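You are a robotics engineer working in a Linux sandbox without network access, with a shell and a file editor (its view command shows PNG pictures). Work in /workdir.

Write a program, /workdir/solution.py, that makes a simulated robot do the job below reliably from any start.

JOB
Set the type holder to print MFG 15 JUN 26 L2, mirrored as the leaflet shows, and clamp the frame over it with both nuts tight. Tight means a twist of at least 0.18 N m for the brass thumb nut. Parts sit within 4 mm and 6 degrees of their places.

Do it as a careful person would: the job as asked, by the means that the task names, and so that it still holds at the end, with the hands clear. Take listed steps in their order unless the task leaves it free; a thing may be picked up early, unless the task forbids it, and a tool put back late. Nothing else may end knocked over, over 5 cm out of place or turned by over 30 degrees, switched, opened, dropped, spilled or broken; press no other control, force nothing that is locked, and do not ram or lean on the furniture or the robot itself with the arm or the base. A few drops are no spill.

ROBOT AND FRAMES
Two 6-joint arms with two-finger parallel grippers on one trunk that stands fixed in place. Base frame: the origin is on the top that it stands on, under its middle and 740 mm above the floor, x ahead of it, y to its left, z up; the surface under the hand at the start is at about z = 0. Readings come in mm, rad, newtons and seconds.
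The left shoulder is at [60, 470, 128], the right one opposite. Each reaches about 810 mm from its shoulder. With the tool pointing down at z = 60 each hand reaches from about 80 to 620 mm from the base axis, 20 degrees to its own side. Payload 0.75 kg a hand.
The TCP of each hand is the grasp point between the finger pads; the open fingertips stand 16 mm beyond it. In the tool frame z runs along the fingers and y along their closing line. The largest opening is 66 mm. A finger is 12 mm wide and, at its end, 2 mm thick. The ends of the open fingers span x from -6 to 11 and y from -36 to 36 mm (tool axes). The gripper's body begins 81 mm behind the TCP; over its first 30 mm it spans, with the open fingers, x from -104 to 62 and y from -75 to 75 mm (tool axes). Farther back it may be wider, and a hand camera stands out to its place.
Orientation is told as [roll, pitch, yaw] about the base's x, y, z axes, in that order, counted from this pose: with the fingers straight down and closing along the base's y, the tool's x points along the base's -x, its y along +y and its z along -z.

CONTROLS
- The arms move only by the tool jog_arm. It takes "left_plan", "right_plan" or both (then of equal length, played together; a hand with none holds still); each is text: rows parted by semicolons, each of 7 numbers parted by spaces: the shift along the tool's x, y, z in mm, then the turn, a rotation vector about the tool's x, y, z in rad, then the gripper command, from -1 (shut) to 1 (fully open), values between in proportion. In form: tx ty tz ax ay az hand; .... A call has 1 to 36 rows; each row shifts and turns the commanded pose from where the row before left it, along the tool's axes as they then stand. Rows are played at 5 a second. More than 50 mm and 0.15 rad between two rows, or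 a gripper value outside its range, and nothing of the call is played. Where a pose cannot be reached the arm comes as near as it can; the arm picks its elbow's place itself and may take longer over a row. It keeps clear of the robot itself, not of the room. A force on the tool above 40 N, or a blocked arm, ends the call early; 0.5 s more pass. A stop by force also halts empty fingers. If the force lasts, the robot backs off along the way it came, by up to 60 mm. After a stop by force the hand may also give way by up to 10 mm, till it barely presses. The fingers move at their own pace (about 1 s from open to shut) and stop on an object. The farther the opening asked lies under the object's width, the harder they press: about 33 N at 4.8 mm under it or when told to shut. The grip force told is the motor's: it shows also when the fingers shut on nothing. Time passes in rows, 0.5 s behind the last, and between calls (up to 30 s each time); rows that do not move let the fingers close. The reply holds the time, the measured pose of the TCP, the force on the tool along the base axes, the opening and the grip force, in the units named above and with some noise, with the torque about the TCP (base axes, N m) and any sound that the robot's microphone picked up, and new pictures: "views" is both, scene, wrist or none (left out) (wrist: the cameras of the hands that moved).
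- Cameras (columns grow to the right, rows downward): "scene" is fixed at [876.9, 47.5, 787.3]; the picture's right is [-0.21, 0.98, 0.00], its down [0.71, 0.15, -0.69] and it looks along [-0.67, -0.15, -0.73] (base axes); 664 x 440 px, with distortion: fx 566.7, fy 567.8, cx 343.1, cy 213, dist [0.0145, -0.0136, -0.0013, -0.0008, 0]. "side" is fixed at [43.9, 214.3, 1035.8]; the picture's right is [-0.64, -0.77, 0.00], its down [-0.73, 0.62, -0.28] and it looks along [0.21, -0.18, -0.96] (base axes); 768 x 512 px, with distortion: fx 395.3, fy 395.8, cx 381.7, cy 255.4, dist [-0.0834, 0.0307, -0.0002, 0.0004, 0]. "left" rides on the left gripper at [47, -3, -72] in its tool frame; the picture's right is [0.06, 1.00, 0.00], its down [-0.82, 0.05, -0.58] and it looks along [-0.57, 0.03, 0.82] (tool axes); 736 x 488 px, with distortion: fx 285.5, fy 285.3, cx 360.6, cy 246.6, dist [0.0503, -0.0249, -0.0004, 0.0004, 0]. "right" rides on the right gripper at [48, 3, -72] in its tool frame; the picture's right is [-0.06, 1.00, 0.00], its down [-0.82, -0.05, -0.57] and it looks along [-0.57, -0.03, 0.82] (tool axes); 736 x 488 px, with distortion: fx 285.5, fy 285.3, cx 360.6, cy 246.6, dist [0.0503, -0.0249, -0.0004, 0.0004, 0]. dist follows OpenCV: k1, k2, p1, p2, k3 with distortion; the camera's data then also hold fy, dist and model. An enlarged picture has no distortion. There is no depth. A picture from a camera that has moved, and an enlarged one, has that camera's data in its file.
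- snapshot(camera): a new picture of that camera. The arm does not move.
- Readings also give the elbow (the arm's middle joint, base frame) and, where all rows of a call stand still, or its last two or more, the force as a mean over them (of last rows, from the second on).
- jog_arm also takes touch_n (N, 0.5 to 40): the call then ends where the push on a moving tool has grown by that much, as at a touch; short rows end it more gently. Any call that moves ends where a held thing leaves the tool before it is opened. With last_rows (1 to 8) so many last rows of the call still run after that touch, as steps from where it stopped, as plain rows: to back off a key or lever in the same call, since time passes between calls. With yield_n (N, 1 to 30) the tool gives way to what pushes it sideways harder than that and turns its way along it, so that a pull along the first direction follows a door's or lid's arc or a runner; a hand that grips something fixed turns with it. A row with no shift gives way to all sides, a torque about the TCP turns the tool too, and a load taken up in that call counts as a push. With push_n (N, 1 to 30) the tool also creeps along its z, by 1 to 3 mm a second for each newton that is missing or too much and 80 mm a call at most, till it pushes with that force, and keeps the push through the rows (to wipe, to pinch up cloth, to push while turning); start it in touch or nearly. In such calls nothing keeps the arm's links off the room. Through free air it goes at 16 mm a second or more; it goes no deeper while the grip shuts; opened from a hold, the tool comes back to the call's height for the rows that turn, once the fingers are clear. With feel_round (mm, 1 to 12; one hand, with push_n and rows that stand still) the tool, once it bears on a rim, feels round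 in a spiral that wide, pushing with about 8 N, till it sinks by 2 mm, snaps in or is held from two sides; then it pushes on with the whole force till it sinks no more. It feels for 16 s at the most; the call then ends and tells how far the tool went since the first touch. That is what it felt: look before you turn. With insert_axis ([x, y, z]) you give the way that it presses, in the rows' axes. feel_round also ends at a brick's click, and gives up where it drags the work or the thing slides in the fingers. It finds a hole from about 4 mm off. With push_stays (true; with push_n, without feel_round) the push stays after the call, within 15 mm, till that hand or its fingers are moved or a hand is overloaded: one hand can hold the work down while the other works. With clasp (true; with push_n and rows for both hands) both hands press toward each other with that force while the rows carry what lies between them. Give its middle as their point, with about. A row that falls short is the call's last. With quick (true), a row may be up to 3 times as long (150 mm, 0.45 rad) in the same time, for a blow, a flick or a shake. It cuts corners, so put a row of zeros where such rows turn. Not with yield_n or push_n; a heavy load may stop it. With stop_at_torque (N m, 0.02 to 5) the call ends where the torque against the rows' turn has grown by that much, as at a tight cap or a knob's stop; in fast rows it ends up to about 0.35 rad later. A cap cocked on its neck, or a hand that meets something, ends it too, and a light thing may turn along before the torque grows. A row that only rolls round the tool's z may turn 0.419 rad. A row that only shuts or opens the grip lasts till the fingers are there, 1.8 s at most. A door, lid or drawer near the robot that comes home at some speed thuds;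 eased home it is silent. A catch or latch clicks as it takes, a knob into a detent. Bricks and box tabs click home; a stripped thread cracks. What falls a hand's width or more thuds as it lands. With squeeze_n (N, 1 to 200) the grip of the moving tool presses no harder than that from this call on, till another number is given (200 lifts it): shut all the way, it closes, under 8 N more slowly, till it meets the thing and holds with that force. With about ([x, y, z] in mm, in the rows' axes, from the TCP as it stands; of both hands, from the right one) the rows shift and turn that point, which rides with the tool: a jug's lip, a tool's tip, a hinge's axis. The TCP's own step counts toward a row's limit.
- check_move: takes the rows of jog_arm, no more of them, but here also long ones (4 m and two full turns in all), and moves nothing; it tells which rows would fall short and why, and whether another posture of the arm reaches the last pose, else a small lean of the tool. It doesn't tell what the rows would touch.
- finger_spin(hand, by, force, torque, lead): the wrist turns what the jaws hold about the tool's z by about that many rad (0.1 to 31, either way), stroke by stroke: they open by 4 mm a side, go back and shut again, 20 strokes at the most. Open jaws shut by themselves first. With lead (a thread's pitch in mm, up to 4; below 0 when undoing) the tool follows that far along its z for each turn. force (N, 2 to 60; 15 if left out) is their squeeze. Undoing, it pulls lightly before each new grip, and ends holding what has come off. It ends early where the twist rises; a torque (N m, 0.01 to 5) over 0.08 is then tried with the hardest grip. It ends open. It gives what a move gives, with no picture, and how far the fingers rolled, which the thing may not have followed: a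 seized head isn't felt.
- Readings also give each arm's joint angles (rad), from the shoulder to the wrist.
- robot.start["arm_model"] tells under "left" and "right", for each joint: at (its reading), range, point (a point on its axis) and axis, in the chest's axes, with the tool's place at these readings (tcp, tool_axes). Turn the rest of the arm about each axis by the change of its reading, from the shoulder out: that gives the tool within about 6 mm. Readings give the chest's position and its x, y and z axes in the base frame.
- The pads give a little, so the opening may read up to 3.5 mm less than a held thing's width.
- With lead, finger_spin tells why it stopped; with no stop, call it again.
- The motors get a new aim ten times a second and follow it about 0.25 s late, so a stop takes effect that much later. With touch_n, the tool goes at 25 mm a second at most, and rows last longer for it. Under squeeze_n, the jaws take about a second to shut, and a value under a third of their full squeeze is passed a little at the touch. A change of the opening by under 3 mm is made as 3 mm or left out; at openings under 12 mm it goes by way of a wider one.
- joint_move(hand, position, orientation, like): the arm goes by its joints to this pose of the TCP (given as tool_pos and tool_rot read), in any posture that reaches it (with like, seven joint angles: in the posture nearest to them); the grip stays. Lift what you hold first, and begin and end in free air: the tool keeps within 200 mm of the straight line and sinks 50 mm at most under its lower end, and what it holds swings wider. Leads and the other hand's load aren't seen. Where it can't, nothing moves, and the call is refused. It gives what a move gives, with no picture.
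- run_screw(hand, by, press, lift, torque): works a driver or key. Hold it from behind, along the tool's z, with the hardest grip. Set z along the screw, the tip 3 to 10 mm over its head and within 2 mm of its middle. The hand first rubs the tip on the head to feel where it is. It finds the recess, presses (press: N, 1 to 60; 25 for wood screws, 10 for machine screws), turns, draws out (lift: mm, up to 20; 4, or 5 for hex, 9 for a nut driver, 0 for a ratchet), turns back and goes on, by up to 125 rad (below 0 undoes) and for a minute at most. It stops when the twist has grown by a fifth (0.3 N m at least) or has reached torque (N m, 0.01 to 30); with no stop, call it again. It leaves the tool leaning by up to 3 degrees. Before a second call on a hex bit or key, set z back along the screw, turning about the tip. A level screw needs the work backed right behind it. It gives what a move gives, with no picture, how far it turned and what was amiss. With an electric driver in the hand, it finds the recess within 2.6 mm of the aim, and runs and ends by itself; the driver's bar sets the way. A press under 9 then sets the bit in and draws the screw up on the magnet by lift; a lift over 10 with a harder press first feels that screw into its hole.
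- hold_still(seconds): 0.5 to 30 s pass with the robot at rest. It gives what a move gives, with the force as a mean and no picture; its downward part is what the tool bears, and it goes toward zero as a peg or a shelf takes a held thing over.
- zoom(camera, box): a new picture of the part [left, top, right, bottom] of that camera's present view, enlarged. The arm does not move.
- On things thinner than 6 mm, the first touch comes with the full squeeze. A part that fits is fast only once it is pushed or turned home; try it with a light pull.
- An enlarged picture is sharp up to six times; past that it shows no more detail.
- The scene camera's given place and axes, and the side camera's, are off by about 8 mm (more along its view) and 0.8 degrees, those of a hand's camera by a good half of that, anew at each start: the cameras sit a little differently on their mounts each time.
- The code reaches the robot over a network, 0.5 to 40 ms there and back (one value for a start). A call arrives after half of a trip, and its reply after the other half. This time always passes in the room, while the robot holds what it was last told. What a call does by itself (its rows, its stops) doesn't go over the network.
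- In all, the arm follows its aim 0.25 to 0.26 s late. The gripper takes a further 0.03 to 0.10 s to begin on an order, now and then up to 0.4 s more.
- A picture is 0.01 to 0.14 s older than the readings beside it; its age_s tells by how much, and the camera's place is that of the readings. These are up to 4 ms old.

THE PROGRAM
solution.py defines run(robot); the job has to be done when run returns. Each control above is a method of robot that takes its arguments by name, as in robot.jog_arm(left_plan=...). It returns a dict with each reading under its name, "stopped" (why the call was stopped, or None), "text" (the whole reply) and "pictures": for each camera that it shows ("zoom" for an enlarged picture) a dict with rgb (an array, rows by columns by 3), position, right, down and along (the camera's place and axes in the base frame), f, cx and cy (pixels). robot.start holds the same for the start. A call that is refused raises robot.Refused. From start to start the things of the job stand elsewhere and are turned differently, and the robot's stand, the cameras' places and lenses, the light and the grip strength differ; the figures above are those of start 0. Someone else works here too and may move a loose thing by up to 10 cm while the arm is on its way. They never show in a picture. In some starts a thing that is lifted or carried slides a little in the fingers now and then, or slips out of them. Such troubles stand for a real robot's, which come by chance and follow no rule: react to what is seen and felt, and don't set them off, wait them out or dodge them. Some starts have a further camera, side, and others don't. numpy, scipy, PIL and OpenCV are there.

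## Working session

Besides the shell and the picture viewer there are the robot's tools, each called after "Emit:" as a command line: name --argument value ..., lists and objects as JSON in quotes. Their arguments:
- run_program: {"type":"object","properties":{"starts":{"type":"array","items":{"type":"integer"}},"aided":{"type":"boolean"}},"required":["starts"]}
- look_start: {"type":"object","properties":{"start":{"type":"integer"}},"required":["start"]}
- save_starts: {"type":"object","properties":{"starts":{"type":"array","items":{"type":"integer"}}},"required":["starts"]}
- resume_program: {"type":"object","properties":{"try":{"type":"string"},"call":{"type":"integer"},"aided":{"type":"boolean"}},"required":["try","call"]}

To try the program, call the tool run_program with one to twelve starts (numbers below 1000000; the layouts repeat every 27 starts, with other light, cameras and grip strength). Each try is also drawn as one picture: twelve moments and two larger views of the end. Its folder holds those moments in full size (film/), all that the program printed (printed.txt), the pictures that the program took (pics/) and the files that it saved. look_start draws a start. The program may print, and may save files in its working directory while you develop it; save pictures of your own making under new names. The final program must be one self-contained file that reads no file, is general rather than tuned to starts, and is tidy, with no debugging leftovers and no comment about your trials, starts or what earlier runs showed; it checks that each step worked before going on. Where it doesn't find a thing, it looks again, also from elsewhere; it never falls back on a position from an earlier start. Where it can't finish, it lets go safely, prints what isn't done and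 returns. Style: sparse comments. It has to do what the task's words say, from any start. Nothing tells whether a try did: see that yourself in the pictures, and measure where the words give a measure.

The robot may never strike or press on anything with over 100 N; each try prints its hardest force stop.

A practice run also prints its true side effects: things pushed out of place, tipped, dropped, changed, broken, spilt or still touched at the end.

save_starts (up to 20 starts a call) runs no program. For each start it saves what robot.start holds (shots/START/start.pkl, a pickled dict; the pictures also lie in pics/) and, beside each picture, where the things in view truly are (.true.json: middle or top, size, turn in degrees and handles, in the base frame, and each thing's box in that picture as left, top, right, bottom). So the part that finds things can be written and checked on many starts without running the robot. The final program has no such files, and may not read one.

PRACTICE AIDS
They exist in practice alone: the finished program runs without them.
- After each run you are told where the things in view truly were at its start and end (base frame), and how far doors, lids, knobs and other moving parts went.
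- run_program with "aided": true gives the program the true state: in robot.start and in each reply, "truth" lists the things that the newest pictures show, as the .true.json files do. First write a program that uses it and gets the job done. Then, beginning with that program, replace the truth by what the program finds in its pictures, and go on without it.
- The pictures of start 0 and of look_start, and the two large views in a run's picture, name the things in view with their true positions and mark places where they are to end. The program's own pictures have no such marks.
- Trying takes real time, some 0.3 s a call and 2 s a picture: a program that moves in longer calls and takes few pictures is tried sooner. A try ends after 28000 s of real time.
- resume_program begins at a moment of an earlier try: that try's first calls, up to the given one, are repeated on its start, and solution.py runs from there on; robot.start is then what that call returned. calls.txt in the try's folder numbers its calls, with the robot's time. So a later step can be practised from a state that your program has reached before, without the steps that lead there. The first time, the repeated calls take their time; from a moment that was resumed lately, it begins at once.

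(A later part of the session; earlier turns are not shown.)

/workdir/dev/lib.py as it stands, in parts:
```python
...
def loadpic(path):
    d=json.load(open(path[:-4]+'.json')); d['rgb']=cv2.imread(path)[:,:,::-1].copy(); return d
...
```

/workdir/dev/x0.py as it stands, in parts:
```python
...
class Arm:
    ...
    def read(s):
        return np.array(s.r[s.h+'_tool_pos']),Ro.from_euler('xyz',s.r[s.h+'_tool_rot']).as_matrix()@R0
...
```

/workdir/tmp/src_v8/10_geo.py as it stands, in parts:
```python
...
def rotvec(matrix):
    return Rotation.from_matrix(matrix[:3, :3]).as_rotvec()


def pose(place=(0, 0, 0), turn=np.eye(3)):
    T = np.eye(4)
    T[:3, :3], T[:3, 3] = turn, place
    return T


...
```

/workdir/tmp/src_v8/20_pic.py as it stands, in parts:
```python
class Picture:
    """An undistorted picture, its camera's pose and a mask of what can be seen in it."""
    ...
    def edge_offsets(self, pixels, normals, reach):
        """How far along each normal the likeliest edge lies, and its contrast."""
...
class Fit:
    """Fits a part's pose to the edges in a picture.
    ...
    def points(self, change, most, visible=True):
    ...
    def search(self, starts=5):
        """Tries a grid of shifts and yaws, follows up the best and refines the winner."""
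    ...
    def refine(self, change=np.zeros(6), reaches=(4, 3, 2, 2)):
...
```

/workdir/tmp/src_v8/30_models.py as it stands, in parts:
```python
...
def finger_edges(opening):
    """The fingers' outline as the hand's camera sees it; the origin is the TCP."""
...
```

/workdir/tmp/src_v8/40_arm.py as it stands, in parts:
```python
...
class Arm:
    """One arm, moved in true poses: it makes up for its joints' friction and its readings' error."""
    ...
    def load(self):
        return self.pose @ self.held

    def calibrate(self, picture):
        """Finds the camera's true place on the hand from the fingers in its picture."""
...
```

```bash
cd /workdir && cat src/40_arm.py | sed -n 60,217p; cat dev/debug.py
```

```text
        """Joint angles from which solve finds the usual posture for this pose."""
        out = T[:3, 3] - 200 * T[:3, 2] - self.shoulder
        home = self.tool[:3, 3] - self.shoulder
        swing = wrap(np.arctan2(out[1], out[0]) - np.arctan2(home[1], home[0])) * np.sign(self.axes[0, 2])
        joints = np.array([self.zero[0] + swing, 0.3, 1.4, 0, 1.4, 0])
        now = self.forward(joints)
        joints[5] = wrap(np.arctan2(T[:3, 0] @ now[:3, 1], T[:3, 0] @ now[:3, 0]) * self.roll_sense)
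        return joints

    def wound(self, joints):
        """How far the wrist is turned clockwise from the middle of its range."""
        return joints[5] * self.roll_sense

    def room(self, joints):
        """How far the nearest joint is from its end."""
        if joints is None:
            return -1.0
        return min((joints - self.low - [0, 0, 0.1, 0, 0, 0]).min(), (self.high - joints).min())


class Arm:
    """One arm, moved in true poses: it makes up for its joints' friction and its readings' error."""

    def __init__(self, robot, side):
        start = robot.start
        self.robot, self.side = robot, side
        self.chain = Chain(start["arm_model"][side], pose(start["chest position"], upright(start["chest axes"])))
        self.easy_yaw = -np.sign(self.chain.shoulder[1]) * np.pi / 2
        self.offset, self.lean = np.zeros(3), np.eye(3)
        self.told_mount = inv(self.chain.tool) @ Picture(start["pictures"][side]).told
        self.mount = self.told_mount
        self.note(start)
        self.opening = self.opened = min(self.width, 66.0)
        self.held = self.origin = None
        self.restart()

    def note(self, reply):
        turn = Rotation.from_euler("xyz", reply[self.side + "_tool_rot"]).as_matrix() @ FINGERS_DOWN
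        self.reply, self.reading = reply, pose(reply[self.side + "_tool_pos"], turn)
        self.joints = np.array(reply[self.side + "_joint angles"])[Chain.JOINTS]
        self.width = reply[self.side + "_grip_width"]
        self.force = np.array(reply[self.side + "_force"])

    @property
    def pose(self):
        return self.as_true(self.reading)

    def as_true(self, T):
        return pose(T[:3, 3] + self.offset, self.lean @ T[:3, :3])

    def as_read(self, T):
        return pose(T[:3, 3] - self.offset, self.lean.T @ T[:3, :3])

    def correct(self, error):
        """Takes it that the hand truly is at error @ pose."""
        true = error @ self.pose
        self.offset, self.lean = true[:3, 3] - self.reading[:3, 3], true[:3, :3] @ self.reading[:3, :3].T

    def level_by(self, T, point=(0, 0, 0)):
        """Corrects the readings by a thing that is seen at T and is known to be level. Gives its pose."""
        pivot = carry(T, point)
        error = pose(pivot, levelling(T[:3, 2])) @ pose(-pivot)
        self.correct(error)
        return error @ T

    def joints_for(self, T):
        return self.chain.solve(self.as_read(T), self.chain.guess(self.as_read(T)))

    def reaches(self, *poses, bend=0.6):
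        """Whether the arm gets to these poses with its elbow bent by at least that much."""
        return all(self.chain.room(joints) > 0.04 and joints[2] > bend for joints in map(self.joints_for, poses))

    def present(self):
        joints = self.chain.solve(self.reading, self.joints)
        return self.joints if joints is None else joints

    def friction(self, joints):
        """How far each joint trails its command; at the shoulder that grows with the load."""
        out = norm((self.chain.forward(joints)[:3, 3] - self.chain.shoulder)[:2]) / 550
        return np.array([4.5, 3 + 9.5 * out ** 1.5, 6.5, 2.5, 1, 3]) * 1e-3

    def restart(self):
        """For when the robot has put the command back to where the arm stands."""
        self.goal = self.driven = self.present()
        self.sag, self.play = np.zeros(6), np.zeros(6)

    def rebase(self):
        """For when the hand is free: what it trails its goal by is taken as sag."""
        now = self.present()
        self.sag, self.goal, self.driven = self.sag + self.driven - now, now, now

    def command(self):
        return self.chain.forward(self.driven + self.sag + self.play)

    def row(self, before, after):
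        change = inv(before) @ after
        return " ".join(f"{v:.5f}" for v in (*change[:3, 3], *rotvec(change), self.opening / 33 - 1))

    def can_go(self, *stops):
        """Whether the arm gets through these poses without meeting the robot."""
        try:
            path = self.path(stops, 40.0)
        except OutOfReach:
            return False
        poses = [self.chain.forward(joints) for joints in [self.goal] + path[::-(len(path) // 12 + 1)][::-1]]
        plan = ";".join(self.row(a, b) for a, b in zip(poses, poses[1:]))
        return "short" not in self.robot.check_move(**{self.side + "_plan": plan})["text"]

    def path(self, stops, step):
        joints, out = self.goal, []
        for stop in stops:
            a, b = self.chain.forward(joints), self.as_read(stop)
            turn = rotvec(b[:3, :3] @ a[:3, :3].T)
            for turn in (turn, turn - 2 * np.pi * unit(turn))[:1 + (norm(turn) > 1)]:
                rows = int(max(norm(b[:3, 3] - a[:3, 3]) / step, norm(turn) / min(step / 150, 0.133))) + 1
                shares = np.arange(1, rows + 1) / rows
                if rows > 3:
                    shares = np.r_[shares[0] / 3, shares[:-1], 1 - shares[0] / 3, 1]
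                leg = [joints]
                for share in shares:
                    leg.append(self.chain.solve(between(a, b, share, turn), leg[-1]))
                    if self.chain.room(leg[-1]) < min(0.0, self.chain.room(joints)):
                        break
                else:
                    break
            else:
                raise OutOfReach(f"the {self.side} hand can't reach {np.round(stop[:3, 3])}")
            out, joints = out + leg[1:], leg[-1]
        return out

    def move(self, *stops, step=30.0, rest=1, opening=None, **options):
        """Goes on from the last goal through these poses. With options, a stop is no trouble and is told."""
        if opening is not None:
            self.opened, self.opening = self.opening or self.opened, opening
        path, rows = self.path(stops, step), []
        for joints in path + [path[-1] if path else self.goal] * rest:
            before, change = self.command(), joints - self.driven
            moves = (abs(change) > 1.5e-3) | (change * self.play > 0)
            self.play = np.where(moves, np.sign(change) * self.friction(joints), self.play)
            self.goal, self.driven = joints, np.where(moves, joints, self.driven)
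            after = self.command()
            turn = rotvec(after[:3, :3] @ before[:3, :3].T)
            poses = [before, between(before, after, 0.5, turn), after] if norm(turn) > 0.148 else [before, after]
            rows += [self.row(a, b) for a, b in zip(poses, poses[1:])]
        stop = ""
        for first in range(0, len(rows), 36):
            plan = {self.side + "_plan": ";".join(rows[first:first + 36])}
            self.note(self.robot.jog_arm(**plan, views="none", **options))
            stop = self.reply["stopped"] or ("short of its goal" if "short by" in self.reply["text"] else "")
            if "left the tool" in stop or self.width < 5:
                stop, self.origin = stop or ("" if self.origin is None else "nothing is held"), None
            if stop:
                self.restart()
                if not options:
                    raise Trouble(f"the {self.side} hand: {stop}")
                break
        return stop

import pickle,os,sys,time
np.set_printoptions(precision=1,suppress=True,linewidth=200)
os.makedirs('ov',exist_ok=True);_log=open('log.txt','w',buffering=1);_n=[0];_B=[];_M=[]
def log(*a): print(*a,file=_log)
def _where():
    f=sys._getframe(2);out=[]
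    while f and len(out)<2:
        if f.f_code.co_name not in('_move','_search','search','<lambda>','<listcomp>','_grip','grip','measure'):out.append(f.f_code.co_name)
        f=f.f_back
    return '<'.join(out)
def _pp(T): return f'{T[:3,3]} {np.degrees(rotvec(T))}'
_om=Arm.move
def _move(self,*stops,**k):
    q0=self.present();err=None
    try: stop=_om(self,*stops,**k)
    except OutOfReach: raise
    except Trouble as e: stop,err=str(e),e
    ok=not stop;goal=self.chain.forward(self.goal)
    miss=self.reading[:3,3]-goal[:3,3];r=np.degrees(rotvec(self.reading[:3,:3]@goal[:3,:3].T))
    log(f"{self.reply['clock']:.0f} {self.side[0]} {_where()} at{self.pose[:3,3]} miss{miss}{r} F{self.force} w{self.width} g{self.reply[self.side+'_finger_force']:.0f}",'' if ok else 'STOP '+str(self.reply['stopped'])[:110]+f" M{self.reply[self.side+'_moment']}",*[l for l in self.reply['text'].split('\n') if not l.startswith(('left_','right_','chest','clock','left joints','right joints'))])
    if not ok and not k.get('stop_at_torque'): print(f"{self.reply['clock']:.0f} {_where()} {str(self.reply['stopped']).split(':')[-1][:40] if 'left the' not in str(self.reply['stopped']) else 'SLIP'} {self.pose[:3,3].round()}")
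    if err: raise err
    return stop
Arm.move=_move
_os=Fit.search
def _search(self,*a,**k):
    _os(self,*a,**k);p=self.picture;_n[0]+=1;w=_where()
    if not w.startswith(('calibrate','find_sorts')) and not (w.startswith('rescue<') and self.score<0.65) and not (w.startswith('fit<') and sys._getframe(1).f_locals.get('slide')):
        im=p.rgb[:,:,::-1].copy();im[self.free==0]//=2
        try:
            for q in self.points(self.change,600)[1]: cv2.circle(im,(int(q[0]*16),int(q[1]*16)),14,(255,0,255),-1,cv2.LINE_AA,4)
        except Exception: pass
        cv2.imwrite(f'ov/{_n[0]:03d}.jpg',im,[1,88])
        log(f"   fit{_n[0]} {w} s{self.score:.2f} n{self.count} d{self.change[:3]}{np.degrees(self.change[3:])} e{self.error[:3]}",'H:'+_pp(inv(_B[0].holder)@self.pose) if _B and _B[0].holder is not None and 'sight' not in w else '')
    return self
Fit.search=_search
_ob=Bench.__init__
def _bi(self,r): _ob(self,r);_B.append(self)
Bench.__init__=_bi
_ot=Trouble.__init__
def _ti(self,*a): _ot(self,*a);log('!!',*a)
Trouble.__init__=_ti
import traceback
_op=persist
def persist(bench,step,tries=12):
    def wrapped():
        log('##',getattr(step,'func',step).__name__,getattr(step,'args',[''])[-1])
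        try: step()
        except Exception as e:
            print(f"{max(bench.left.reply['clock'],bench.right.reply['clock']):.0f} {type(e).__name__ if not isinstance(e,Trouble) else ''} {str(e)[:60] if 'left the tool' not in str(e) else ''}")
            log(traceback.format_exc() if not isinstance(e,Trouble) else '!!! '+str(e));raise
    r=_op(bench,wrapped,tries)
    pickle.dump((bench.holder,bench.row,[(a.offset,a.lean,a.mount) for a in(bench.left,bench.right)]),open(f'state{len(bench.row)}.pkl','wb'))
    return r
_og=Fitter.nut_gap
def _ng(s,*a):
    g=_og(s,*a);log('gap',g);return g
Fitter.nut_gap=_ng
for _c in (Compositor,Framer,Fitter):
    def _w(o):
        def check_held(s,*a):
            arm=getattr(s,'arm',None) or a[0]
            try: o(s,*a)
            finally: log('   held',carry(inv(arm.held),FINGERTIP)-carry(a[-1],FINGERTIP),np.degrees(rotvec(arm.held@a[-1])))
        return check_held
    _c.check_held=_w(_c.check_held)
_ml=Arm.measure_load;_mn=[0]
def _measure_load(self,picture,model,spread,pivot=(0,0,0)):
    name='nut_edges' if isinstance(model,partial) else model.__closure__[0].cell_contents if model.__closure__ else model.__name__
    before=self.held.copy();s=_ml(self,picture,model,spread,pivot);_mn[0]+=1
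    pickle.dump(dict(rgb=picture.rgb,K=picture.K,free=picture.free,camera=inv(self.pose)@picture.camera,name=name,before=before,after=self.held,spread=spread,pivot=pivot,down=self.pose[2,:3]),open(f'ov/load{_mn[0]:03d}.pkl','wb'))
    return s
Arm.measure_load=_measure_load
```

```bash
cd /workdir && awk '/## step 1/,/## step 2/' runs/087_start159/log.txt | cut -c1-170 | tail -24; grep -n "check_set<step" runs/087_start159/log.txt | cut -c1-150; cat src/90_run.py; sed -n 1,60p src/30_models.py | grep -n "^[A-Z]"
```

```text
   held [-0.1 -0.1 -1. ] [-0.   0.1  0. ]
74 l travel<insert at[288.3 -26.2  94.9] miss[ 0.5  2.3 -8.7][ 1.3  0.5 -0.1] F[-7.4 13.6 -2.9] w15.8 g32 
75 l settle<travel at[286.8 -29.  101.2] miss[-1.  -0.5 -2.4][0.4 0.4 0.1] F[ 4.4 -7.6 -1.2] w15.8 g32 
   fit101 fit<measure_load s0.95 n149 d[ 0.7  0.1 -0.9][0.  0.4 0.2] e[0.1 0.1 0.2] H:[31.6 -5.2 32.5] [-8.9  0.8  0.3]
   held [-0.8 -0.2 -0.1] [-0.1  0.5 -0.2]
   fit108 sight_holder<insert s0.96 n210 d[-0.2 -0.1 -1. ][-0.5 -0.4 -0.1] e[1.7 0.2 0.3] 
77 l settle<insert at[290.1 -29.2  96.9] miss[ 2.2 -1.5  3.3][-0.5 -0.6 -0.3] F[  7.6 -14.5   1.6] w15.8 g32 
78 l settle<insert at[289.1 -28.   96.8] miss[ 1.2 -0.3  3.2][-0.1 -0.1  0.2] F[ 1.4 -4.4 -0.5] w15.8 g32 
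79 l settle<insert at[288.1 -27.9  92.7] miss[ 0.2 -0.2 -0.9][-0.3 -0.   0. ] F[  7.4 -12.2   1.2] w15.8 g32 
80 l settle<insert at[288.2 -28.3  77.6] miss[ 0.3 -0.6 -0. ][-0.1 -0.  -0.5] F[ 0.3 -2.4  4.1] w15.8 g32 
   fit109 sight_holder<insert s0.93 n192 d[-0.1 -0.3  0.1][ 0.   0.  -0.1] e[0.8 0.1 0.2] 
81 l settle<insert at[289.4 -27.4  73.5] miss[ 1.5  0.3 -1.1][ 0.3 -0.  -0.1] F[ 0.8 -3.1  4.3] w15.8 g32 
82 l settle<insert at[288.5 -27.7  72.4] miss[ 0.6  0.  -2.2][0.2 0.2 0.4] F[ 6.  -9.1 -0.9] w15.8 g32 
83 l settle<insert at[288.5 -26.5  74.2] miss[ 0.6  1.2 -0.4][ 0.1 -0.3  0.3] F[  8.1 -14.4  -0.7] w15.8 g32 
84 l insert<<genexpr> at[288.1 -25.3  68.8] miss[0.2 2.4 1.7][ 0.1 -0.3  0.3] F[1.4 0.  4.6] w15.8 g32 
85 l insert<<genexpr> at[288.2 -25.8  68.7] miss[0.3 1.9 4.1][ 0.  -0.4  0.5] F[ 2.1 -2.3  7.4] w15.8 g32 
90 l insert<<genexpr> at[286.6 -26.   58.5] miss[0.8 1.7 3.2][-0.2 -0.3 -0.1] F[  7.2 -12.8  -0.2] w15.8 g32 
92 l insert<<genexpr> at[286.2 -32.4  58.6] miss[0.4 3.8 0.8][ 0.3 -0.3  0.2] F[-5.6 12.5 -1. ] w15.8 g32 
94 l insert<<genexpr> at[286.1 -31.1  58.6] miss[0.3 1.1 1.8][-0.1 -0.5 -0.1] F[  5.8 -14.7   0. ] w15.8 g32 
95 l insert<<genexpr> at[285.9 -30.5  58. ] miss[0.1 1.7 1.2][-0.  -0.5 -0.1] F[  4.6 -12.   -1. ] w27.9 g0 
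97 l rise<insert at[284.9 -28.8 101.3] miss[-1.   1.7 -1.7][0.4 0.5 0.1] F[-1.6  0.9 -4.2] w27.9 g0 
   fit110 sight_holder<check_set s0.94 n223 d[-0.5  0.6  0.6][-0.1  0.   0. ] e[0.9 0.2 0.2] 
   fit111 check_set<step s0.92 n274 d[-1.9 -0.3  0.3][ 0.5  0.3 -0.2] e[0.1 0.  0.2] H:[ 32.9  -0.  -11.7] [ 0.5  0.3 -0.2]
## step 2
45:   fit82 check_set<step s0.73 n347 d[-0.8 -0.3 -0.2][ 0.4 -0.  -0. ] e[0.1 0.  0.1] H:[ 60.9  -0.1 -12.2] [ 0.4 -0.  -0. ]
80:   fit111 check_set<step s0.92 n274 d[-1.9 -0.3  0.3][ 0.5  0.3 -0.2] e[0.1 0.  0.2] H:[ 32.9  -0.  -11.7] [ 0.5  0.3 -0.2]
111:   fit140 check_set<step s0.86 n293 d[-3.8  0.4  0.5][0.7 0.1 0.1] e[0.1 0.  0.2] H:[ 13.9   0.7 -11.5] [0.7 0.1 0.1]
144:   fit172 check_set<step s0.85 n369 d[-2.8 -0.4  0.3][ 0.6  0.3 -0. ] e[0.  0.  0.1] H:[-14.4  -0.2 -11.7] [ 0.6  0.3 -0. ]
177:   fit198 check_set<step s0.85 n285 d[-0.7 -0.2  0.5][ 0.5  0.1 -0.6] e[0.1 0.  0.2] H:[-39.   -0.  -11.5] [ 0.5  0.1 -0.6]
210:   fit221 check_set<step s0.79 n255 d[-0.3 -0.1  0.2][ 0.6 -0.  -0.6] e[0.1 0.  0.2] H:[-52.5   0.2 -11.8] [ 0.6 -0.  -0.6]
243:   fit250 check_set<step s0.79 n249 d[-1.3 -0.2 -1.2][ 1.1 -1.8  0.1] e[0.1 0.  0.2] H:[-66.7   0.3 -13.1] [ 1.1 -1.8  0.1]


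def persist(bench, step, tries=12):
    """Repeats a step till it works. Tells whether it did."""
    for bench.setbacks in range(tries):
        try:
            if bench.problem:
                bench.free_hands()
            step()
            bench.problem = None
            return True
        except Exception as error:
            bench.problem = error
    return False


def run(robot):
    bench = Bench(robot)
    compositor, framer, fitter = Compositor(bench), Framer(bench), Fitter(bench)
    steps = [("finding the holder", bench.prepare),
             *((f"setting {name}", partial(compositor.step, k)) for k, name in enumerate(LINE)),
             ("laying the frame", framer.fit_frame)]
    nuts = [(f"tightening the {arm.side} nut", partial(fitter.fasten, arm, u))
            for arm, u in ((bench.right, STUD_AT), (bench.left, -STUD_AT))]
    for k, (_, step) in enumerate(steps):
        if not persist(bench, step):
            print(f"Stopped: {bench.problem}. Not done: {', '.join(name for name, _ in steps[k:] + nuts)}.")
            break
    else:
        for name, step in nuts:
            if not persist(bench, step):
                print(f"Not done: {name}: {bench.problem}.")
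    if not persist(bench, bench.withdraw):
        print(f"The hands may not be clear: {bench.problem}.")
3:HOLDER_TOP, SLOT_DEPTH, SLOT_END, SLOT_SIDE, STUD_AT, STUD_HEIGHT = 36.0, 12.0, 79.35, 11.45, 112.0, 14.0
4:FRAME_THICKNESS, FRAME_RESTING = 5.0, 19.0
5:NUT_RADIUS, NUT_HEIGHT = 13.0, 11.0
6:CASE_FLOOR, SORT_HEIGHT, SHOULDER, FOOT_HEIGHT, FOOT_SIDE, BODY_SIDE, BEVEL = 4.0, 30.0, 28.0, 12.0, 11.0, 8.5, 0.8
8:LEDGES = [(126, 40, 8), (126, 22, HOLDER_TOP + FRAME_THICKNESS), (SLOT_END, 9, HOLDER_TOP - SLOT_DEPTH + SORT_HEIGHT)]
9:FINGERTIP = np.array([3.7, 0, 16.0])
11:LINE = ["MFG", "1", "5", "JUN", "2", "6", "L", "2"]
14:GLYPHS = {
```

```bash
cd /workdir && sed -n 244,340p src/40_arm.py; head -30 runs/087_start162/log.txt | cut -c1-160; ls runs/087_start162/pics | head -30
```

```text
            if before - self.pose[2, 3] < 2.5 or self.force[2] > unloaded + 8:
                self.move(shifted(start, Z * (self.pose[2, 3] - start[2, 3] - 1)), step=3)
                return True
        return False

    def grip(self, opening):
        self.origin = None
        self.move(opening=opening, rest=2)
        return self.width

    def rise(self, by):
        self.rebase()
        self.move(shifted(self.pose, Z * by / 3), shifted(self.pose, Z * by), step=12)

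    def look(self, point=None, span=0.0):
        """A picture from the hand's camera; with a point, an enlarged one of span mm around it."""
        if point is None:
            data = self.robot.snapshot(camera=self.side)["pictures"][self.side]
        else:
            wide = Picture(self.robot.start["pictures"][self.side], self.pose @ self.mount)
            size = np.array([wide.w, wide.h]) * np.clip(span * wide.scale(point) / wide.h, 1 / 6, 1)
            corner = np.clip(wide.pixels(point) - size / 2, 0, (wide.w, wide.h) - size)
            data = self.robot.zoom(camera=self.side, box=[int(v) for v in (*corner, *(corner + size))])
            data = data["pictures"]["zoom"]
        picture = Picture(data)
        self.reading = picture.told @ inv(self.told_mount)
        picture.camera = self.pose @ self.mount
        picture.whole = picture.free
        picture.free = picture.without(*(carry(self.pose, finger_corners(self.width, side)) for side in (-1, 1)),
                                       grow=int(picture.K[0, 0] / 90))
        return picture

    def measure_load(self, picture, model, spread, pivot=(0, 0, 0)):
        """Fits the held thing, which may have slid and swung between the fingers. Gives the fit's score."""
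        def fit(slide, swing):
            guess = pose(FINGERTIP + slide * Z, rot(Y * swing)) @ pose(-FINGERTIP) @ self.held
            return Fit(picture, model, self.pose @ guess, spread, pivot).search(3)

        still = fit(0, 0)
        slid = max((fit(slide, swing) for slide in (1, 5) for swing in (-0.2, 0, 0.2)), key=lambda fit: fit.score)
        best = slid if slid.score > still.score + 0.15 else still
        if best.score > 0.4:
            self.held = inv(self.pose) @ best.pose
        return best.score

    @property
    def load(self):
        return self.pose @ self.held

    def calibrate(self, picture):
        """Finds the camera's true place on the hand from the fingers in its picture."""
        picture.camera = self.told_mount
        fits = [Fit(picture, finger_edges(self.width), pose(Z * z), [5, 4, 3, 0.01, 0.01, 0.01]).search(3)
                for z in (-5, 0, 5)]
        best = max(fits, key=lambda fit: fit.score)
        best = Fit(picture, best.model, pose(best.pose[:3, 3]), [5, 5, 5, 0.01, 0.01, 0.01]).refine()
        if best.score > 0.7:
            self.mount = inv(best.pose) @ self.told_mount
        return best.score
## prepare 
3 r travel<park at[ 249.6 -341.3  239. ] miss[-0.4 -1.3 -1. ][ 0.8 -0.2 -0.1] F[4.6 4.5 2.9] w66.0 g0 
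!! the right camera doesn't show its fingers
!!! the right camera doesn't show its fingers
## prepare 
4 r travel<park at[ 249.4 -341.3  239. ] miss[-0.6 -1.3 -1. ][-0.3  0.3 -0.1] F[-3.3 -3.9 -6.1] w66.0 g0 
!! the right camera doesn't show its fingers
!!! the right camera doesn't show its fingers
## prepare 
6 r travel<park at[ 248.6 -338.5  240.4] miss[-1.4  1.5  0.4][0.1 0.3 0.4] F[-5.3 -2.9 -4.8] w66.0 g0 
!! the right camera doesn't show its fingers
!!! the right camera doesn't show its fingers
## prepare 
7 r travel<park at[ 251.5 -340.9  241.2] miss[ 1.5 -0.9  1.2][ 0.1 -0.4 -0.4] F[3.5 5.1 4.1] w66.0 g0 
!! the right camera doesn't show its fingers
!!! the right camera doesn't show its fingers
## prepare 
8 r travel<park at[ 249.2 -338.9  239.8] miss[-0.8  1.1 -0.2][ 0.1 -0.1  0.3] F[0.3 1.  1.7] w66.0 g0 
!! the right camera doesn't show its fingers
!!! the right camera doesn't show its fingers
## prepare 
10 r travel<park at[ 249.9 -340.9  239. ] miss[-0.1 -0.9 -1. ][-0.1  0.6 -0.3] F[-3.5 -0.8 -4.7] w66.0 g0 
!! the right camera doesn't show its fingers
!!! the right camera doesn't show its fingers
## prepare 
11 r travel<park at[ 250.4 -340.3  240.7] miss[ 0.4 -0.3  0.7][ 0.  -0.2  0.1] F[ 0.1 -0.8 -3.5] w66.0 g0 
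!! the right camera doesn't show its fingers
!!! the right camera doesn't show its fingers
## prepare 
12 r travel<park at[ 249.6 -339.2  241. ] miss[-0.4  0.8  1. ][ 0.  -0.3  0.3] F[ 1.5 -0.9 -2.7] w66.0 g0 
000_left.json
000_left.png
000_right.json
000_right.png
000_scene.json
000_scene.png
000_side.json
000_side.png
002_right.json
002_right.png
004_right.json
004_right.png
007_right.json
007_right.png
009_right.json
009_right.png
011_right.json
011_right.png
013_right.json
013_right.png
016_right.json
016_right.png
018_right.json
018_right.png
020_right.json
020_right.png
022_right.json
022_right.png
025_scene.json
025_scene.png
```

```bash
cd /workdir && cat src/50_bench.py | sed -n 1,150p; cat dev/lib.py; grep -n "def finger_edges" -A22 src/30_models.py; python3 tmp/cat.py tmp/a.png 2 1 runs/087_start162/pics/000_right.png runs/087_start162/pics/002_right.png runs/087_start162/pics/000_left.png runs/087_start162/pics/022_right.png
```

```text
class Bench:
    """The two arms and what is known of the holder."""

    PARKS = {"left": pointing((250, 330, 240), -0.6), "right": pointing((250, -340, 240), 0.6)}

    def __init__(self, robot):
        self.robot = robot
        self.left, self.right = Arm(robot, "left"), Arm(robot, "right")
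        self.holder = None
        self.row = []
        self.rng, self.setbacks, self.problem = np.random.default_rng(0), 0, None

    def prepare(self):
        for arm in (self.right, self.left):
            seen = arm.calibrate(Picture(self.robot.start["pictures"][arm.side]))
            self.park(arm)
            if seen < 0.85 and arm.calibrate(Picture(self.robot.snapshot(camera=arm.side)["pictures"][arm.side])) < 0.7 > seen:
                raise Trouble(f"the {arm.side} camera doesn't show its fingers")
        self.locate_holder()

    def park(self, arm):
        self.travel(arm, self.PARKS[arm.side], 150, within=30)

    def withdraw(self):
        self.free_hands()
        self.park(self.left)
        self.park(self.right)

    def other(self, arm):
        return self.left if arm is self.right else self.right

    def clear_for(self, arm):
        idle = self.other(arm)
        if norm((idle.pose - self.PARKS[idle.side])[:3, 3]) > 50:
            self.park(idle)

    @staticmethod
    def way(arm, T, height):
        """The stops on the way to T with the TCP at least this high."""
        if norm((T - arm.pose)[:2, 3]) < 20 and norm(rotvec(inv(T) @ arm.pose)) < 0.3:
            return [T]
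        return [shifted(P, Z * (height - P[2, 3])) for P in (arm.pose, T) if P[2, 3] < height - 2] + [T]

    def travel(self, arm, T, height, within=3.0, step=30.0):
        arm.rebase()
        arm.move(*self.way(arm, T, height), step=step)
        if norm((T - arm.pose)[:3, 3]) > within:
            arm.settle(T, within, 3)

    def can_take(self, arm, grasp, height, bend=0.8):
        """Whether the arm can come down to this grasp, with room to spare towards its base."""
        inward = 14 * unit((arm.chain.shoulder - grasp[:3, 3]) * (1, 1, 0)) - 6 * Z
        return (arm.reaches(grasp, shifted(grasp, Z * 60), bend=bend)
                and arm.can_go(*self.way(arm, shifted(grasp, Z * 60), height), shifted(grasp, inward)))

    @staticmethod
    def take(arm, grasp, thing):
        """Comes down to the grasp, shuts the fingers on the thing and lifts it a little."""
        arm.settle(shifted(grasp, Z * 9), 1.5, 2, step=10)
        unloaded = max(arm.force[2], 3)
        for _ in range(3):
            arm.settle(grasp, 1.3, 1, step=6)
            short = (arm.pose - grasp)[2, 3]
            if short > 1.3 and arm.force[2] > unloaded + 7:
                arm.move(shifted(grasp, Z * short), step=3)
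                break
        if norm((grasp - arm.pose)[:3, 3] / (3, 3, 7)) > 1:
            raise Trouble("the fingers didn't get to their place")
        arm.held = inv(arm.pose) @ thing
        arm.held[1, 3] = 0
        arm.grip(0)
        arm.origin = arm.as_read(thing)
        arm.move(shifted(grasp, Z * 14), step=6)

    def put_down(self, arm, grasp, height):
        """Sets the load down with the hand at this pose. Gives the pose in which it was left."""
        self.travel(arm, shifted(grasp, Z * 18), height, step=25)
        if not arm.lower(40):
            raise Trouble("the table wasn't felt")
        landed = arm.load
        arm.grip(arm.opened)
        arm.rise(50)
        return landed

    def free_hands(self):
        """Puts back what a hand still carries, lets go of anything else and lifts the hands."""
        for arm in (self.left, self.right):
            if arm.origin is not None:
                self.put_down(arm, arm.as_true(arm.origin) @ inv(arm.held), 110)
            elif arm.opening == 0:
                arm.grip(arm.opened)
            if arm.pose[2, 3] < 120:
                arm.rise(130 - arm.pose[2, 3])
            if arm.opening < 36:
                arm.grip(36)

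    @staticmethod
    def viewpoint(arm, x, y, z):
        """The upright pose nearest to this place that the arm reaches with ease."""
        inward = unit((arm.chain.shoulder - (x, y, z)) * (1, 1, 0))
        poses = (pointing((x, y, z) + shift * inward, 0) for shift in (*range(0, 200, 15), *range(-20, -160, -20)))
        return next((T for T in poses if arm.reaches(T, bend=0.7)), pointing((x, y, z), 0))

    def overview(self, arm, x, y, z=240):
        self.clear_for(arm)
        x, y = (x, y) + self.rng.uniform(-20, 20, 2) * (self.setbacks > 0)
        self.travel(arm, self.viewpoint(arm, x, y, z), 150, within=20)
        return self.look_past_holder(arm)

    def clearance(self, T, opening, wall=np.inf):
        """How far the hand stays from the holder and the mast, and its body from what leans back from x = wall."""
        points = carry(T, hand_points(opening))
        local = abs(carry(inv(self.holder), points))
        local[:, 2] = points[:, 2]
        gaps = [local - size for size in LEDGES] + [abs(local - STUD_AT * X) - (NUT_RADIUS, NUT_RADIUS, 52)]
        holder = np.linalg.norm(np.maximum(gaps, 0), axis=2).min()
        mast = (np.linalg.norm(points[:, :2], axis=1) - np.where(points[:, 2] < 75, 48, 28)).min()
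        body = points[hand_points(opening)[:, 2] < -80]
        return min(holder, mast, (wall + 0.7 * body[:, 2] - body[:, 0]).min())

    @staticmethod
    def wall(picture, T):
        """The x from which on something tall, such as the leaflet, may stand near this place."""
        green, seen = picture.from_above(picture.tint(GREEN), 0, 0.25)
        light, _ = picture.from_above(picture.soft.min(2), 0, 0.25)
        pale = seen & (green < 0.05) & (light > np.median(light[green > 0.1]))
        cells = np.argwhere(cv2.morphologyEx(pale.astype(np.uint8), cv2.MORPH_OPEN, np.ones((7, 7))))[:, ::-1] * 4.0 + TABLE_LOW
        near = cells[(abs(cells[:, 1] - T[1, 3]) < 130) & (cells[:, 0] > 320), 0]
        return max(near.min(initial=min(T[0, 3] + 35, 400)), 330)

    @staticmethod
    def bare_spots(picture, room):
        """Places on the table with so much bare top around them."""
        green, _ = picture.from_above(greenness(picture), 0, 0.5)
        bare = cv2.morphologyEx((green > 0.08).astype(np.uint8), cv2.MORPH_CLOSE, np.ones((2, 2)))
        distance = 2 * cv2.distanceTransform(np.pad(bare, 1), cv2.DIST_L2, 5)[1:-1, 1:-1]
        return np.argwhere(distance[::5, ::5] > room)[:, ::-1] * 10.0 + TABLE_LOW

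    def fixed_pictures(self):
        for camera in ("scene", "side"):
            if camera in self.robot.start["pictures"]:
                yield Picture(self.robot.snapshot(camera=camera)["pictures"][camera])

    def locate_holder(self):
        """Takes the holder's yaw from a fixed camera and its place from the left hand's."""
        arm = self.left
        rough = next(filter(None, map(find_holder, self.fixed_pictures())), None)
        middle = rough.pose[:2, 3] if rough else np.array([240.0, -20.0])
import glob,pickle,json,sys,time
for _f in sorted(glob.glob('/workdir/src/*.py')): exec(compile(open(_f).read(),_f,'exec'))
np.set_printoptions(precision=2,suppress=True,linewidth=200)
def loadpic(path):
    d=json.load(open(path[:-4]+'.json')); d['rgb']=cv2.imread(path)[:,:,::-1].copy(); return d
def readpose(r,h): return pose(r[h+'_tool_pos'],Rotation.from_euler('xyz',r[h+'_tool_rot']).as_matrix()@FINGERS_DOWN)
def overlay(pic,items,im=None,col=(0,0,255)):
    if im is None:
        im=pic.rgb[:,:,::-1].copy()
    for model,T in items:
        for e in np.array(model(carry(inv(T),pic.eye)),float):
            P=carry(T,e[0]+(e[1]-e[0])*np.linspace(0,1,8)[:,None]);P=P[carry(inv(pic.camera),P)[:,2]>5]
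            if len(P)>1: cv2.polylines(im,[np.round(np.clip(pic.pixels(P),-3000,3000)*16).astype(np.int32)],False,col,1,cv2.LINE_AA,4)
    return im
def tile(ims,cols,sc=1,out='/workdir/tmp/a.png',labels=None):
    ims=[cv2.resize(i,None,fx=sc,fy=sc,interpolation=cv2.INTER_AREA if sc<1 else cv2.INTER_CUBIC) for i in ims]
    H=max(i.shape[0] for i in ims);W=max(i.shape[1] for i in ims);rows=(len(ims)+cols-1)//cols
    c=np.zeros((rows*H,cols*W,3),np.uint8)
    for k,i in enumerate(ims):
        i=np.ascontiguousarray(i)
        if labels: cv2.putText(i,str(labels[k]),(3,14),0,0.45,(0,255,255),1)
        c[k//cols*H:k//cols*H+i.shape[0],k%cols*W:k%cols*W+i.shape[1]]=i
    cv2.imwrite(out,c)
126:def finger_edges(opening):
127-    """The fingers' outline as the hand's camera sees it; the origin is the TCP."""
128-    edges = []
129-    for side in (-1, 1):
130-        front, back, root, shoulder, heel = finger_corners(opening, side)[:5]
131-        edges += [(front, back), (back, root), (shoulder, heel)]
132-    return lambda eye: edges
133-
134-
135-def finger_corners(opening, side):
136-    corners = np.array([(8.8, 0, 16), (-1.3, 0, 16), (-7.8, 0, -24), (8.8, 1.2, 16), (11, 10.3, 0), (14.5, 25, -24),
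137-                        (16, 40, -34), (10, 70, -34), (-15, 0, -72), (-15, 70, -72)])
138-    return (corners + (0, opening / 2, 0)) * (1, side, 1)
139-
140-
141-def hand_points(opening):
142-    """Points on the outside of the fingers and of the gripper's body."""
143-    fingers = [(x, side * (opening / 2 + out), z) for z, out in ((16, 2), (8, 7), (0, 11), (-12, 18), (-24, 25), (-36, 42))
144-               for x in (-7, 3, 12) for side in (-1, 1)]
145-    return np.array(fingers + [(x, y, -81) for x in (-104, -50, 0, 62) for y in (-75, 0, 75)])
146-
147-
148-def box_outline(eye, low, high, bevel):
```

View /workdir/tmp/a.png

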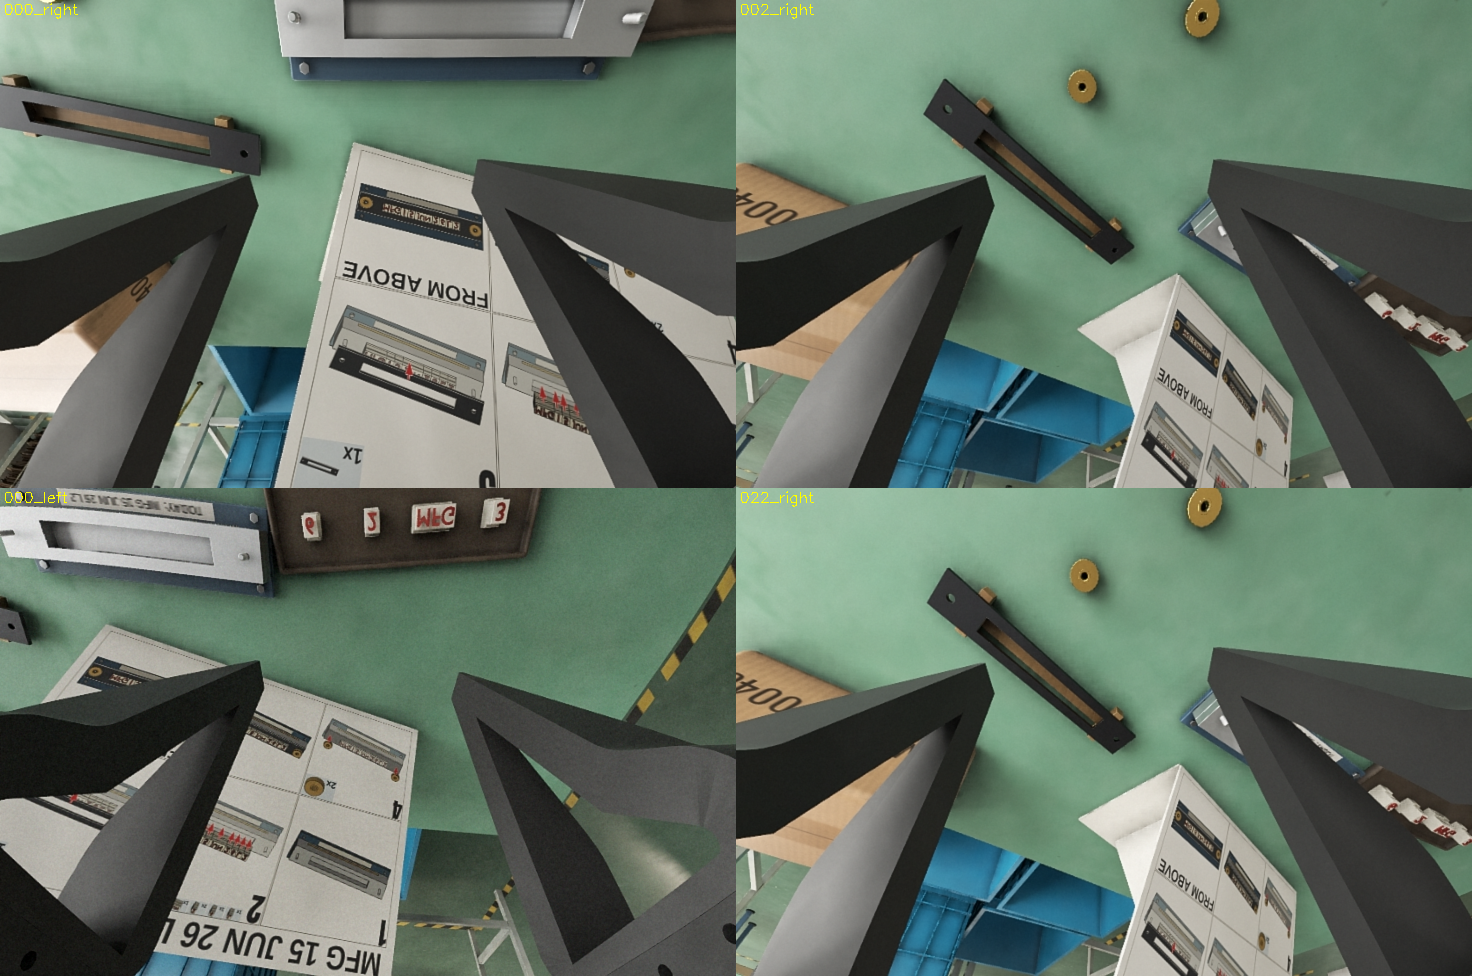

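```bash
cd /workdir && grep -n "^class Fit" -A125 src/20_pic.py src/3*.py | cut -d- -f3- | head -135; cat > tmp/c.py <<'E'
exec(open('/workdir/dev/lib.py').read())
r='runs/087_start162/pics/'
st=pickle.load(open('shots/0/start.pkl','rb'))
class R: start=st
a=Arm(R,'right')
ims=[]
for f in('000_right','002_right','022_right'):
    p=Picture(loadpic(r+f+'.png'));p.camera=a.told_mount
    for z in(-10,-5,0,5,10):
        fit=Fit(p,finger_edges(66),pose(Z*z),[5,4,3,.01,.01,.01]).search(3)
        print(f,z,round(fit.score,2),fit.pose[:3,3],np.degrees(rotvec(fit.pose)))
    a.calibrate(p)
E
python3 tmp/c.py
```

```text
src/20_pic.py:109:class Fit:
    """Fits a part's pose to the edges in a picture.

    model(eye) gives the part's visible edges for an eye in the part's frame. The pose may
    differ from the guess by about spread: shifts and turns in the part's axes, about pivot.
    """

    def __init__(self, picture, model, guess, spread, pivot=(0, 0, 0), free=None):
        self.picture, self.model, self.spread = picture, model, np.array(spread, float)
        self.free = picture.free if free is None else free
        self.pivot, self.guess = np.array(pivot, float), guess
        self.rng = np.random.default_rng(0)
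        self.pose, self.change, self.error, self.score, self.count = guess, np.zeros(6), self.spread, 0.0, 0

    def moved(self, change):
        return self.guess @ pose(self.pivot + change[:3], rot(change[3:])) @ pose(-self.pivot)

    def points(self, change, most, visible=True):
        T, picture = self.moved(change), self.picture
        edges = np.array(self.model(carry(inv(T), picture.eye)), float)
        ends = picture.pixels(carry(T, edges))
        counts = np.clip(np.linalg.norm(ends[:, 1] - ends[:, 0], axis=1) / 4, 1, 80).astype(int)
        which = np.repeat(np.arange(len(edges)), counts)
        share = np.concatenate([(np.arange(n) + 1) / (n + 1) for n in counts])[:, None]
        along = edges[which, 1] - edges[which, 0]
        points = edges[which, 0] + share * along
        pixels = picture.pixels(carry(T, points))
        tangents = unit(picture.pixels(carry(T, points + 0.01 * unit(along))) - pixels)
        keep = np.flatnonzero(picture.shows(pixels, 4, self.free) | (not visible))
        if len(keep) > most:
            weight = np.cumsum(counts[which[keep]] ** -0.5)
            keep = keep[np.unique(np.searchsorted(weight, (np.arange(most) + 0.5) / most * weight[-1]))]
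        return points[keep], pixels[keep], tangents[keep, ::-1] * [1, -1]

    def projected(self, points, changes):
        M = self.picture.K @ inv(self.picture.camera)[:3] @ self.guess
        turns = M[:, :3] @ Rotation.from_rotvec(changes[:, 3:]).as_matrix()
        shifts = (self.pivot + changes[:, :3]) @ M[:, :3].T + M[:, 3]
        c = (points - self.pivot).astype(np.float32) @ turns.transpose(0, 2, 1).astype(np.float32)
        c += shifts[:, None].astype(np.float32)
        return c[..., :2] / np.maximum(c[..., 2:], 1.0)

    def misfit(self, points, normals, changes, cap):
        picture = self.picture
        pixels = self.projected(points, changes)
        u = np.clip(pixels[..., 0] + 0.5, 0, picture.w - 1).astype(int)
        v = np.clip(pixels[..., 1] + 0.5, 0, picture.h - 1).astype(int)
        facing = np.rint(np.arctan2(normals[:, 1], normals[:, 0]) * 8 / np.pi).astype(int) % 8
        cost = np.minimum(picture.distances()[facing, v, u] / cap, 1)
        hidden = (self.free[v, u] == 0) | (u % (picture.w - 1) == 0) | (v % (picture.h - 1) == 0)
        return np.where(hidden, 0.7, cost).mean(1) + 0.002 * ((changes / self.spread) ** 2).sum(1)

    def search(self, starts=5):
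        """Tries a grid of shifts and yaws, follows up the best and refines the winner."""
        points, _, normals = self.points(np.zeros(6), 110)
        if len(points) < 8:
            return self
        probe = self.projected(points, np.vstack([np.zeros(6), np.diag(self.spread) * 0.01]))
        travel = np.linalg.norm(probe[1:] - probe[0], axis=2).mean(1) * 100 + 1e-3
        gridded = [0, 1, 5]
        cap = max(3.0, (np.prod(np.maximum(4 * travel[gridded], 4)) / 6000) ** (1 / 3))
        sides = [np.linspace(-2, 2, 2 * int(2 * travel[k] / cap + 0.5) + 1) * self.spread[k] * (4 * travel[k] >= cap)
                 for k in gridded]
        grid = np.zeros((int(np.prod([len(s) for s in sides])), 6))
        grid[:, gridded] = np.stack(np.meshgrid(*sides), -1).reshape(-1, 3)
        cost = self.misfit(points, normals, grid, 1.5 * cap)
        step = self.spread * np.minimum(cap / travel, 1)
        found = []
        for _ in range(starts):
            if np.isfinite(cost.min()):
                start = grid[cost.argmin()]
                found.append(self.descend(points, normals, start, step, cap))
                cost[(abs(grid - start) / step).max(1) < 1.7] = np.inf
        return self.refine(min(found, key=lambda f: f[0])[1])

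    def descend(self, points, normals, change, step, cap):
        cover = np.diag(step * [1, 1, 1.5, 1.5, 1.5, 1]) ** 2
        for limit in np.geomspace(1.5 * cap, 2.5, 7):
            cloud = np.vstack([change, self.rng.multivariate_normal(change, cover, 250, method="cholesky")])
            cost = self.misfit(points, normals, cloud, limit)
            best = cloud[np.argsort(cost)[:25]]
            change, cover = (best[0] + best.mean(0)) / 2, 1.3 * np.cov(best.T) + 0.1 * cover
        return cost.min(), change

    def refine(self, change=np.zeros(6), reaches=(4, 3, 2, 2)):
        for reach in reaches:
            points, pixels, normals = self.points(change, 500)
            if len(points) < 8:
                return self
            offsets, contrast = self.picture.edge_offsets(pixels, normals, reach)
            nudges = np.diag([0.1, 0.1, 0.1, 0.002, 0.002, 0.002])
            moves = self.projected(points, change + nudges) - self.projected(points, change - nudges)
            J = (moves * normals).sum(2).T / (2 * np.diag(nudges))
            step, prior = np.zeros(6), np.diag(self.spread ** -2.0)
            for width in (reach / 2, reach / 3, reach / 4, reach / 5):
                weights = np.clip(contrast / 4 - 0.5, 0, 1) / (1 + ((offsets - J @ step) / width) ** 2) ** 2
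                H = J.T @ (J * weights[:, None]) + prior
                step = np.linalg.solve(H, J.T @ (weights * offsets) - prior @ change)
            change = change + step
        agree = (abs(offsets - J @ step) < 0.9) & (contrast > 2.5)
        self.change, self.pose, self.error = change, self.moved(change), np.sqrt(np.diag(np.linalg.inv(H)))
        self.score, self.count = float(agree.mean()), int(agree.sum())
        return self
000_right -10 0.7 [ 8.72  1.09 -6.2 ] [0.51 0.64 0.01]
000_right -5 0.68 [ 9.04  1.1  -5.34] [ 0.01  0.95 -0.1 ]
000_right 0 0.64 [ 9.03  1.13 -5.08] [-0.2   0.57 -0.04]
000_right 5 0.61 [ 8.84  1.27 -5.28] [0.27 0.33 0.41]
000_right 10 0.5 [ 2.16 -5.12 10.25] [ 0.49  0.31 -0.16]
002_right -10 0.63 [ 8.67  1.03 -6.23] [ 0.37  0.41 -0.06]
002_right -5 0.61 [ 9.    1.13 -5.33] [-0.05  0.66  0.04]
002_right 0 0.63 [ 9.09  1.05 -4.49] [-0.21  0.5  -0.21]
002_right 5 0.64 [ 8.94  1.22 -4.82] [-0.24  0.3   0.14]
002_right 10 0.61 [ 8.94  1.23 -4.62] [-0.36  0.23  0.1 ]
022_right -10 0.71 [ 8.71  0.98 -6.22] [ 0.2   0.64 -0.4 ]
022_right -5 0.68 [ 8.97  1.18 -5.29] [0.06 0.84 0.07]
022_right 0 0.72 [ 9.07  1.09 -4.27] [-0.05  0.56 -0.2 ]
022_right 5 0.71 [ 9.09  1.07 -3.95] [-0.06  0.44 -0.28]
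022_right 10 0.63 [ 8.93  1.26 -4.52] [-0.34  0.35  0.08]
```

```bash
cd /workdir && cat > tmp/c.py <<'E'
exec(open('/workdir/dev/lib.py').read())
r='runs/087_start162/pics/'
st=pickle.load(open('shots/0/start.pkl','rb'))
class R: start=st
a=Arm(R,'right')
p=Picture(loadpic(r+'002_right.png'));p.camera=a.told_mount
print(p.K, Picture(st['pictures']['right']).K)
f=Fit(p,finger_edges(66),pose((9,1,-5)),[5,5,5,.01,.01,.01]).refine()
print(f.score,f.pose[:3,3],np.degrees(rotvec(f.pose)))
g=Fit(p,finger_edges(66),pose((9,1,-5)),[5,5,5,.05,.05,.05]).search(3)
print(g.score,g.pose[:3,3],np.degrees(rotvec(g.pose)))
pts,pix,nor=f.points(f.change,500);off,con=p.edge_offsets(pix,nor,3)
im=cv2.resize(p.rgb[:,:,::-1].copy(),None,fx=2,fy=2,interpolation=cv2.INTER_CUBIC)
for q,o,c in zip(pix,off,con): cv2.circle(im,(int(q[0]*2+.5),int(q[1]*2+.5)),2,(0,255,0) if abs(o)<.9 and c>2.5 else (0,0,255) if c>2.5 else (255,0,0),-1)
cv2.imwrite('tmp/a.png',im[250:800])
print(off.round(1))
E
python3 tmp/c.py
```

```text
[[285.5   0.  360.6]
 [  0.  285.3 246.6]
 [  0.    0.    1. ]] [[285.5   0.  360.6]
 [  0.  285.3 246.6]
 [  0.    0.    1. ]]
0.6153846153846154 [ 9.02  1.14 -5.05] [-0.25  0.44  0.04]
0.7476635514018691 [ 8.96  1.04 -6.03] [ 0.37  1.9  -0.23]
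[-2.9 -2.9 -3.  -3.  -2.9 -3.  -2.8 -1.7 -1.2 -1.1 -1.2 -1.1 -0.9 -0.8 -0.6 -0.7 -0.6 -0.5 -0.2 -0.2 -0.1  0.   0.1  0.3  0.6  0.5  0.4  0.5  0.5  0.8  1.1  1.4  1.6  1.9  2.2  2.1  2.   2.2  0.8
  0.4  0.3  0.2  0.1 -0.1 -0.3 -0.5 -0.6 -0.7 -0.9 -1.1 -1.4  0.   0.   0.  -0.  -0.  -0.   0.   0.   0.2  0.2  0.2  0.2  0.2  0.2  0.   0.1  0.   0.1 -0.2 -1.2 -1.  -0.6 -0.  -0.   0.  -0.2 -0.6
 -0.  -0.1 -0.1  0.5  0.3 -1.4 -0.1 -0.2 -0.1 -0.1 -0.2  1.   1.1  1.5  1.6  1.9  2.2  2.3  2.6  2.6  2.8  3.1 -3.5  0.5  0.1 -0.5]
```

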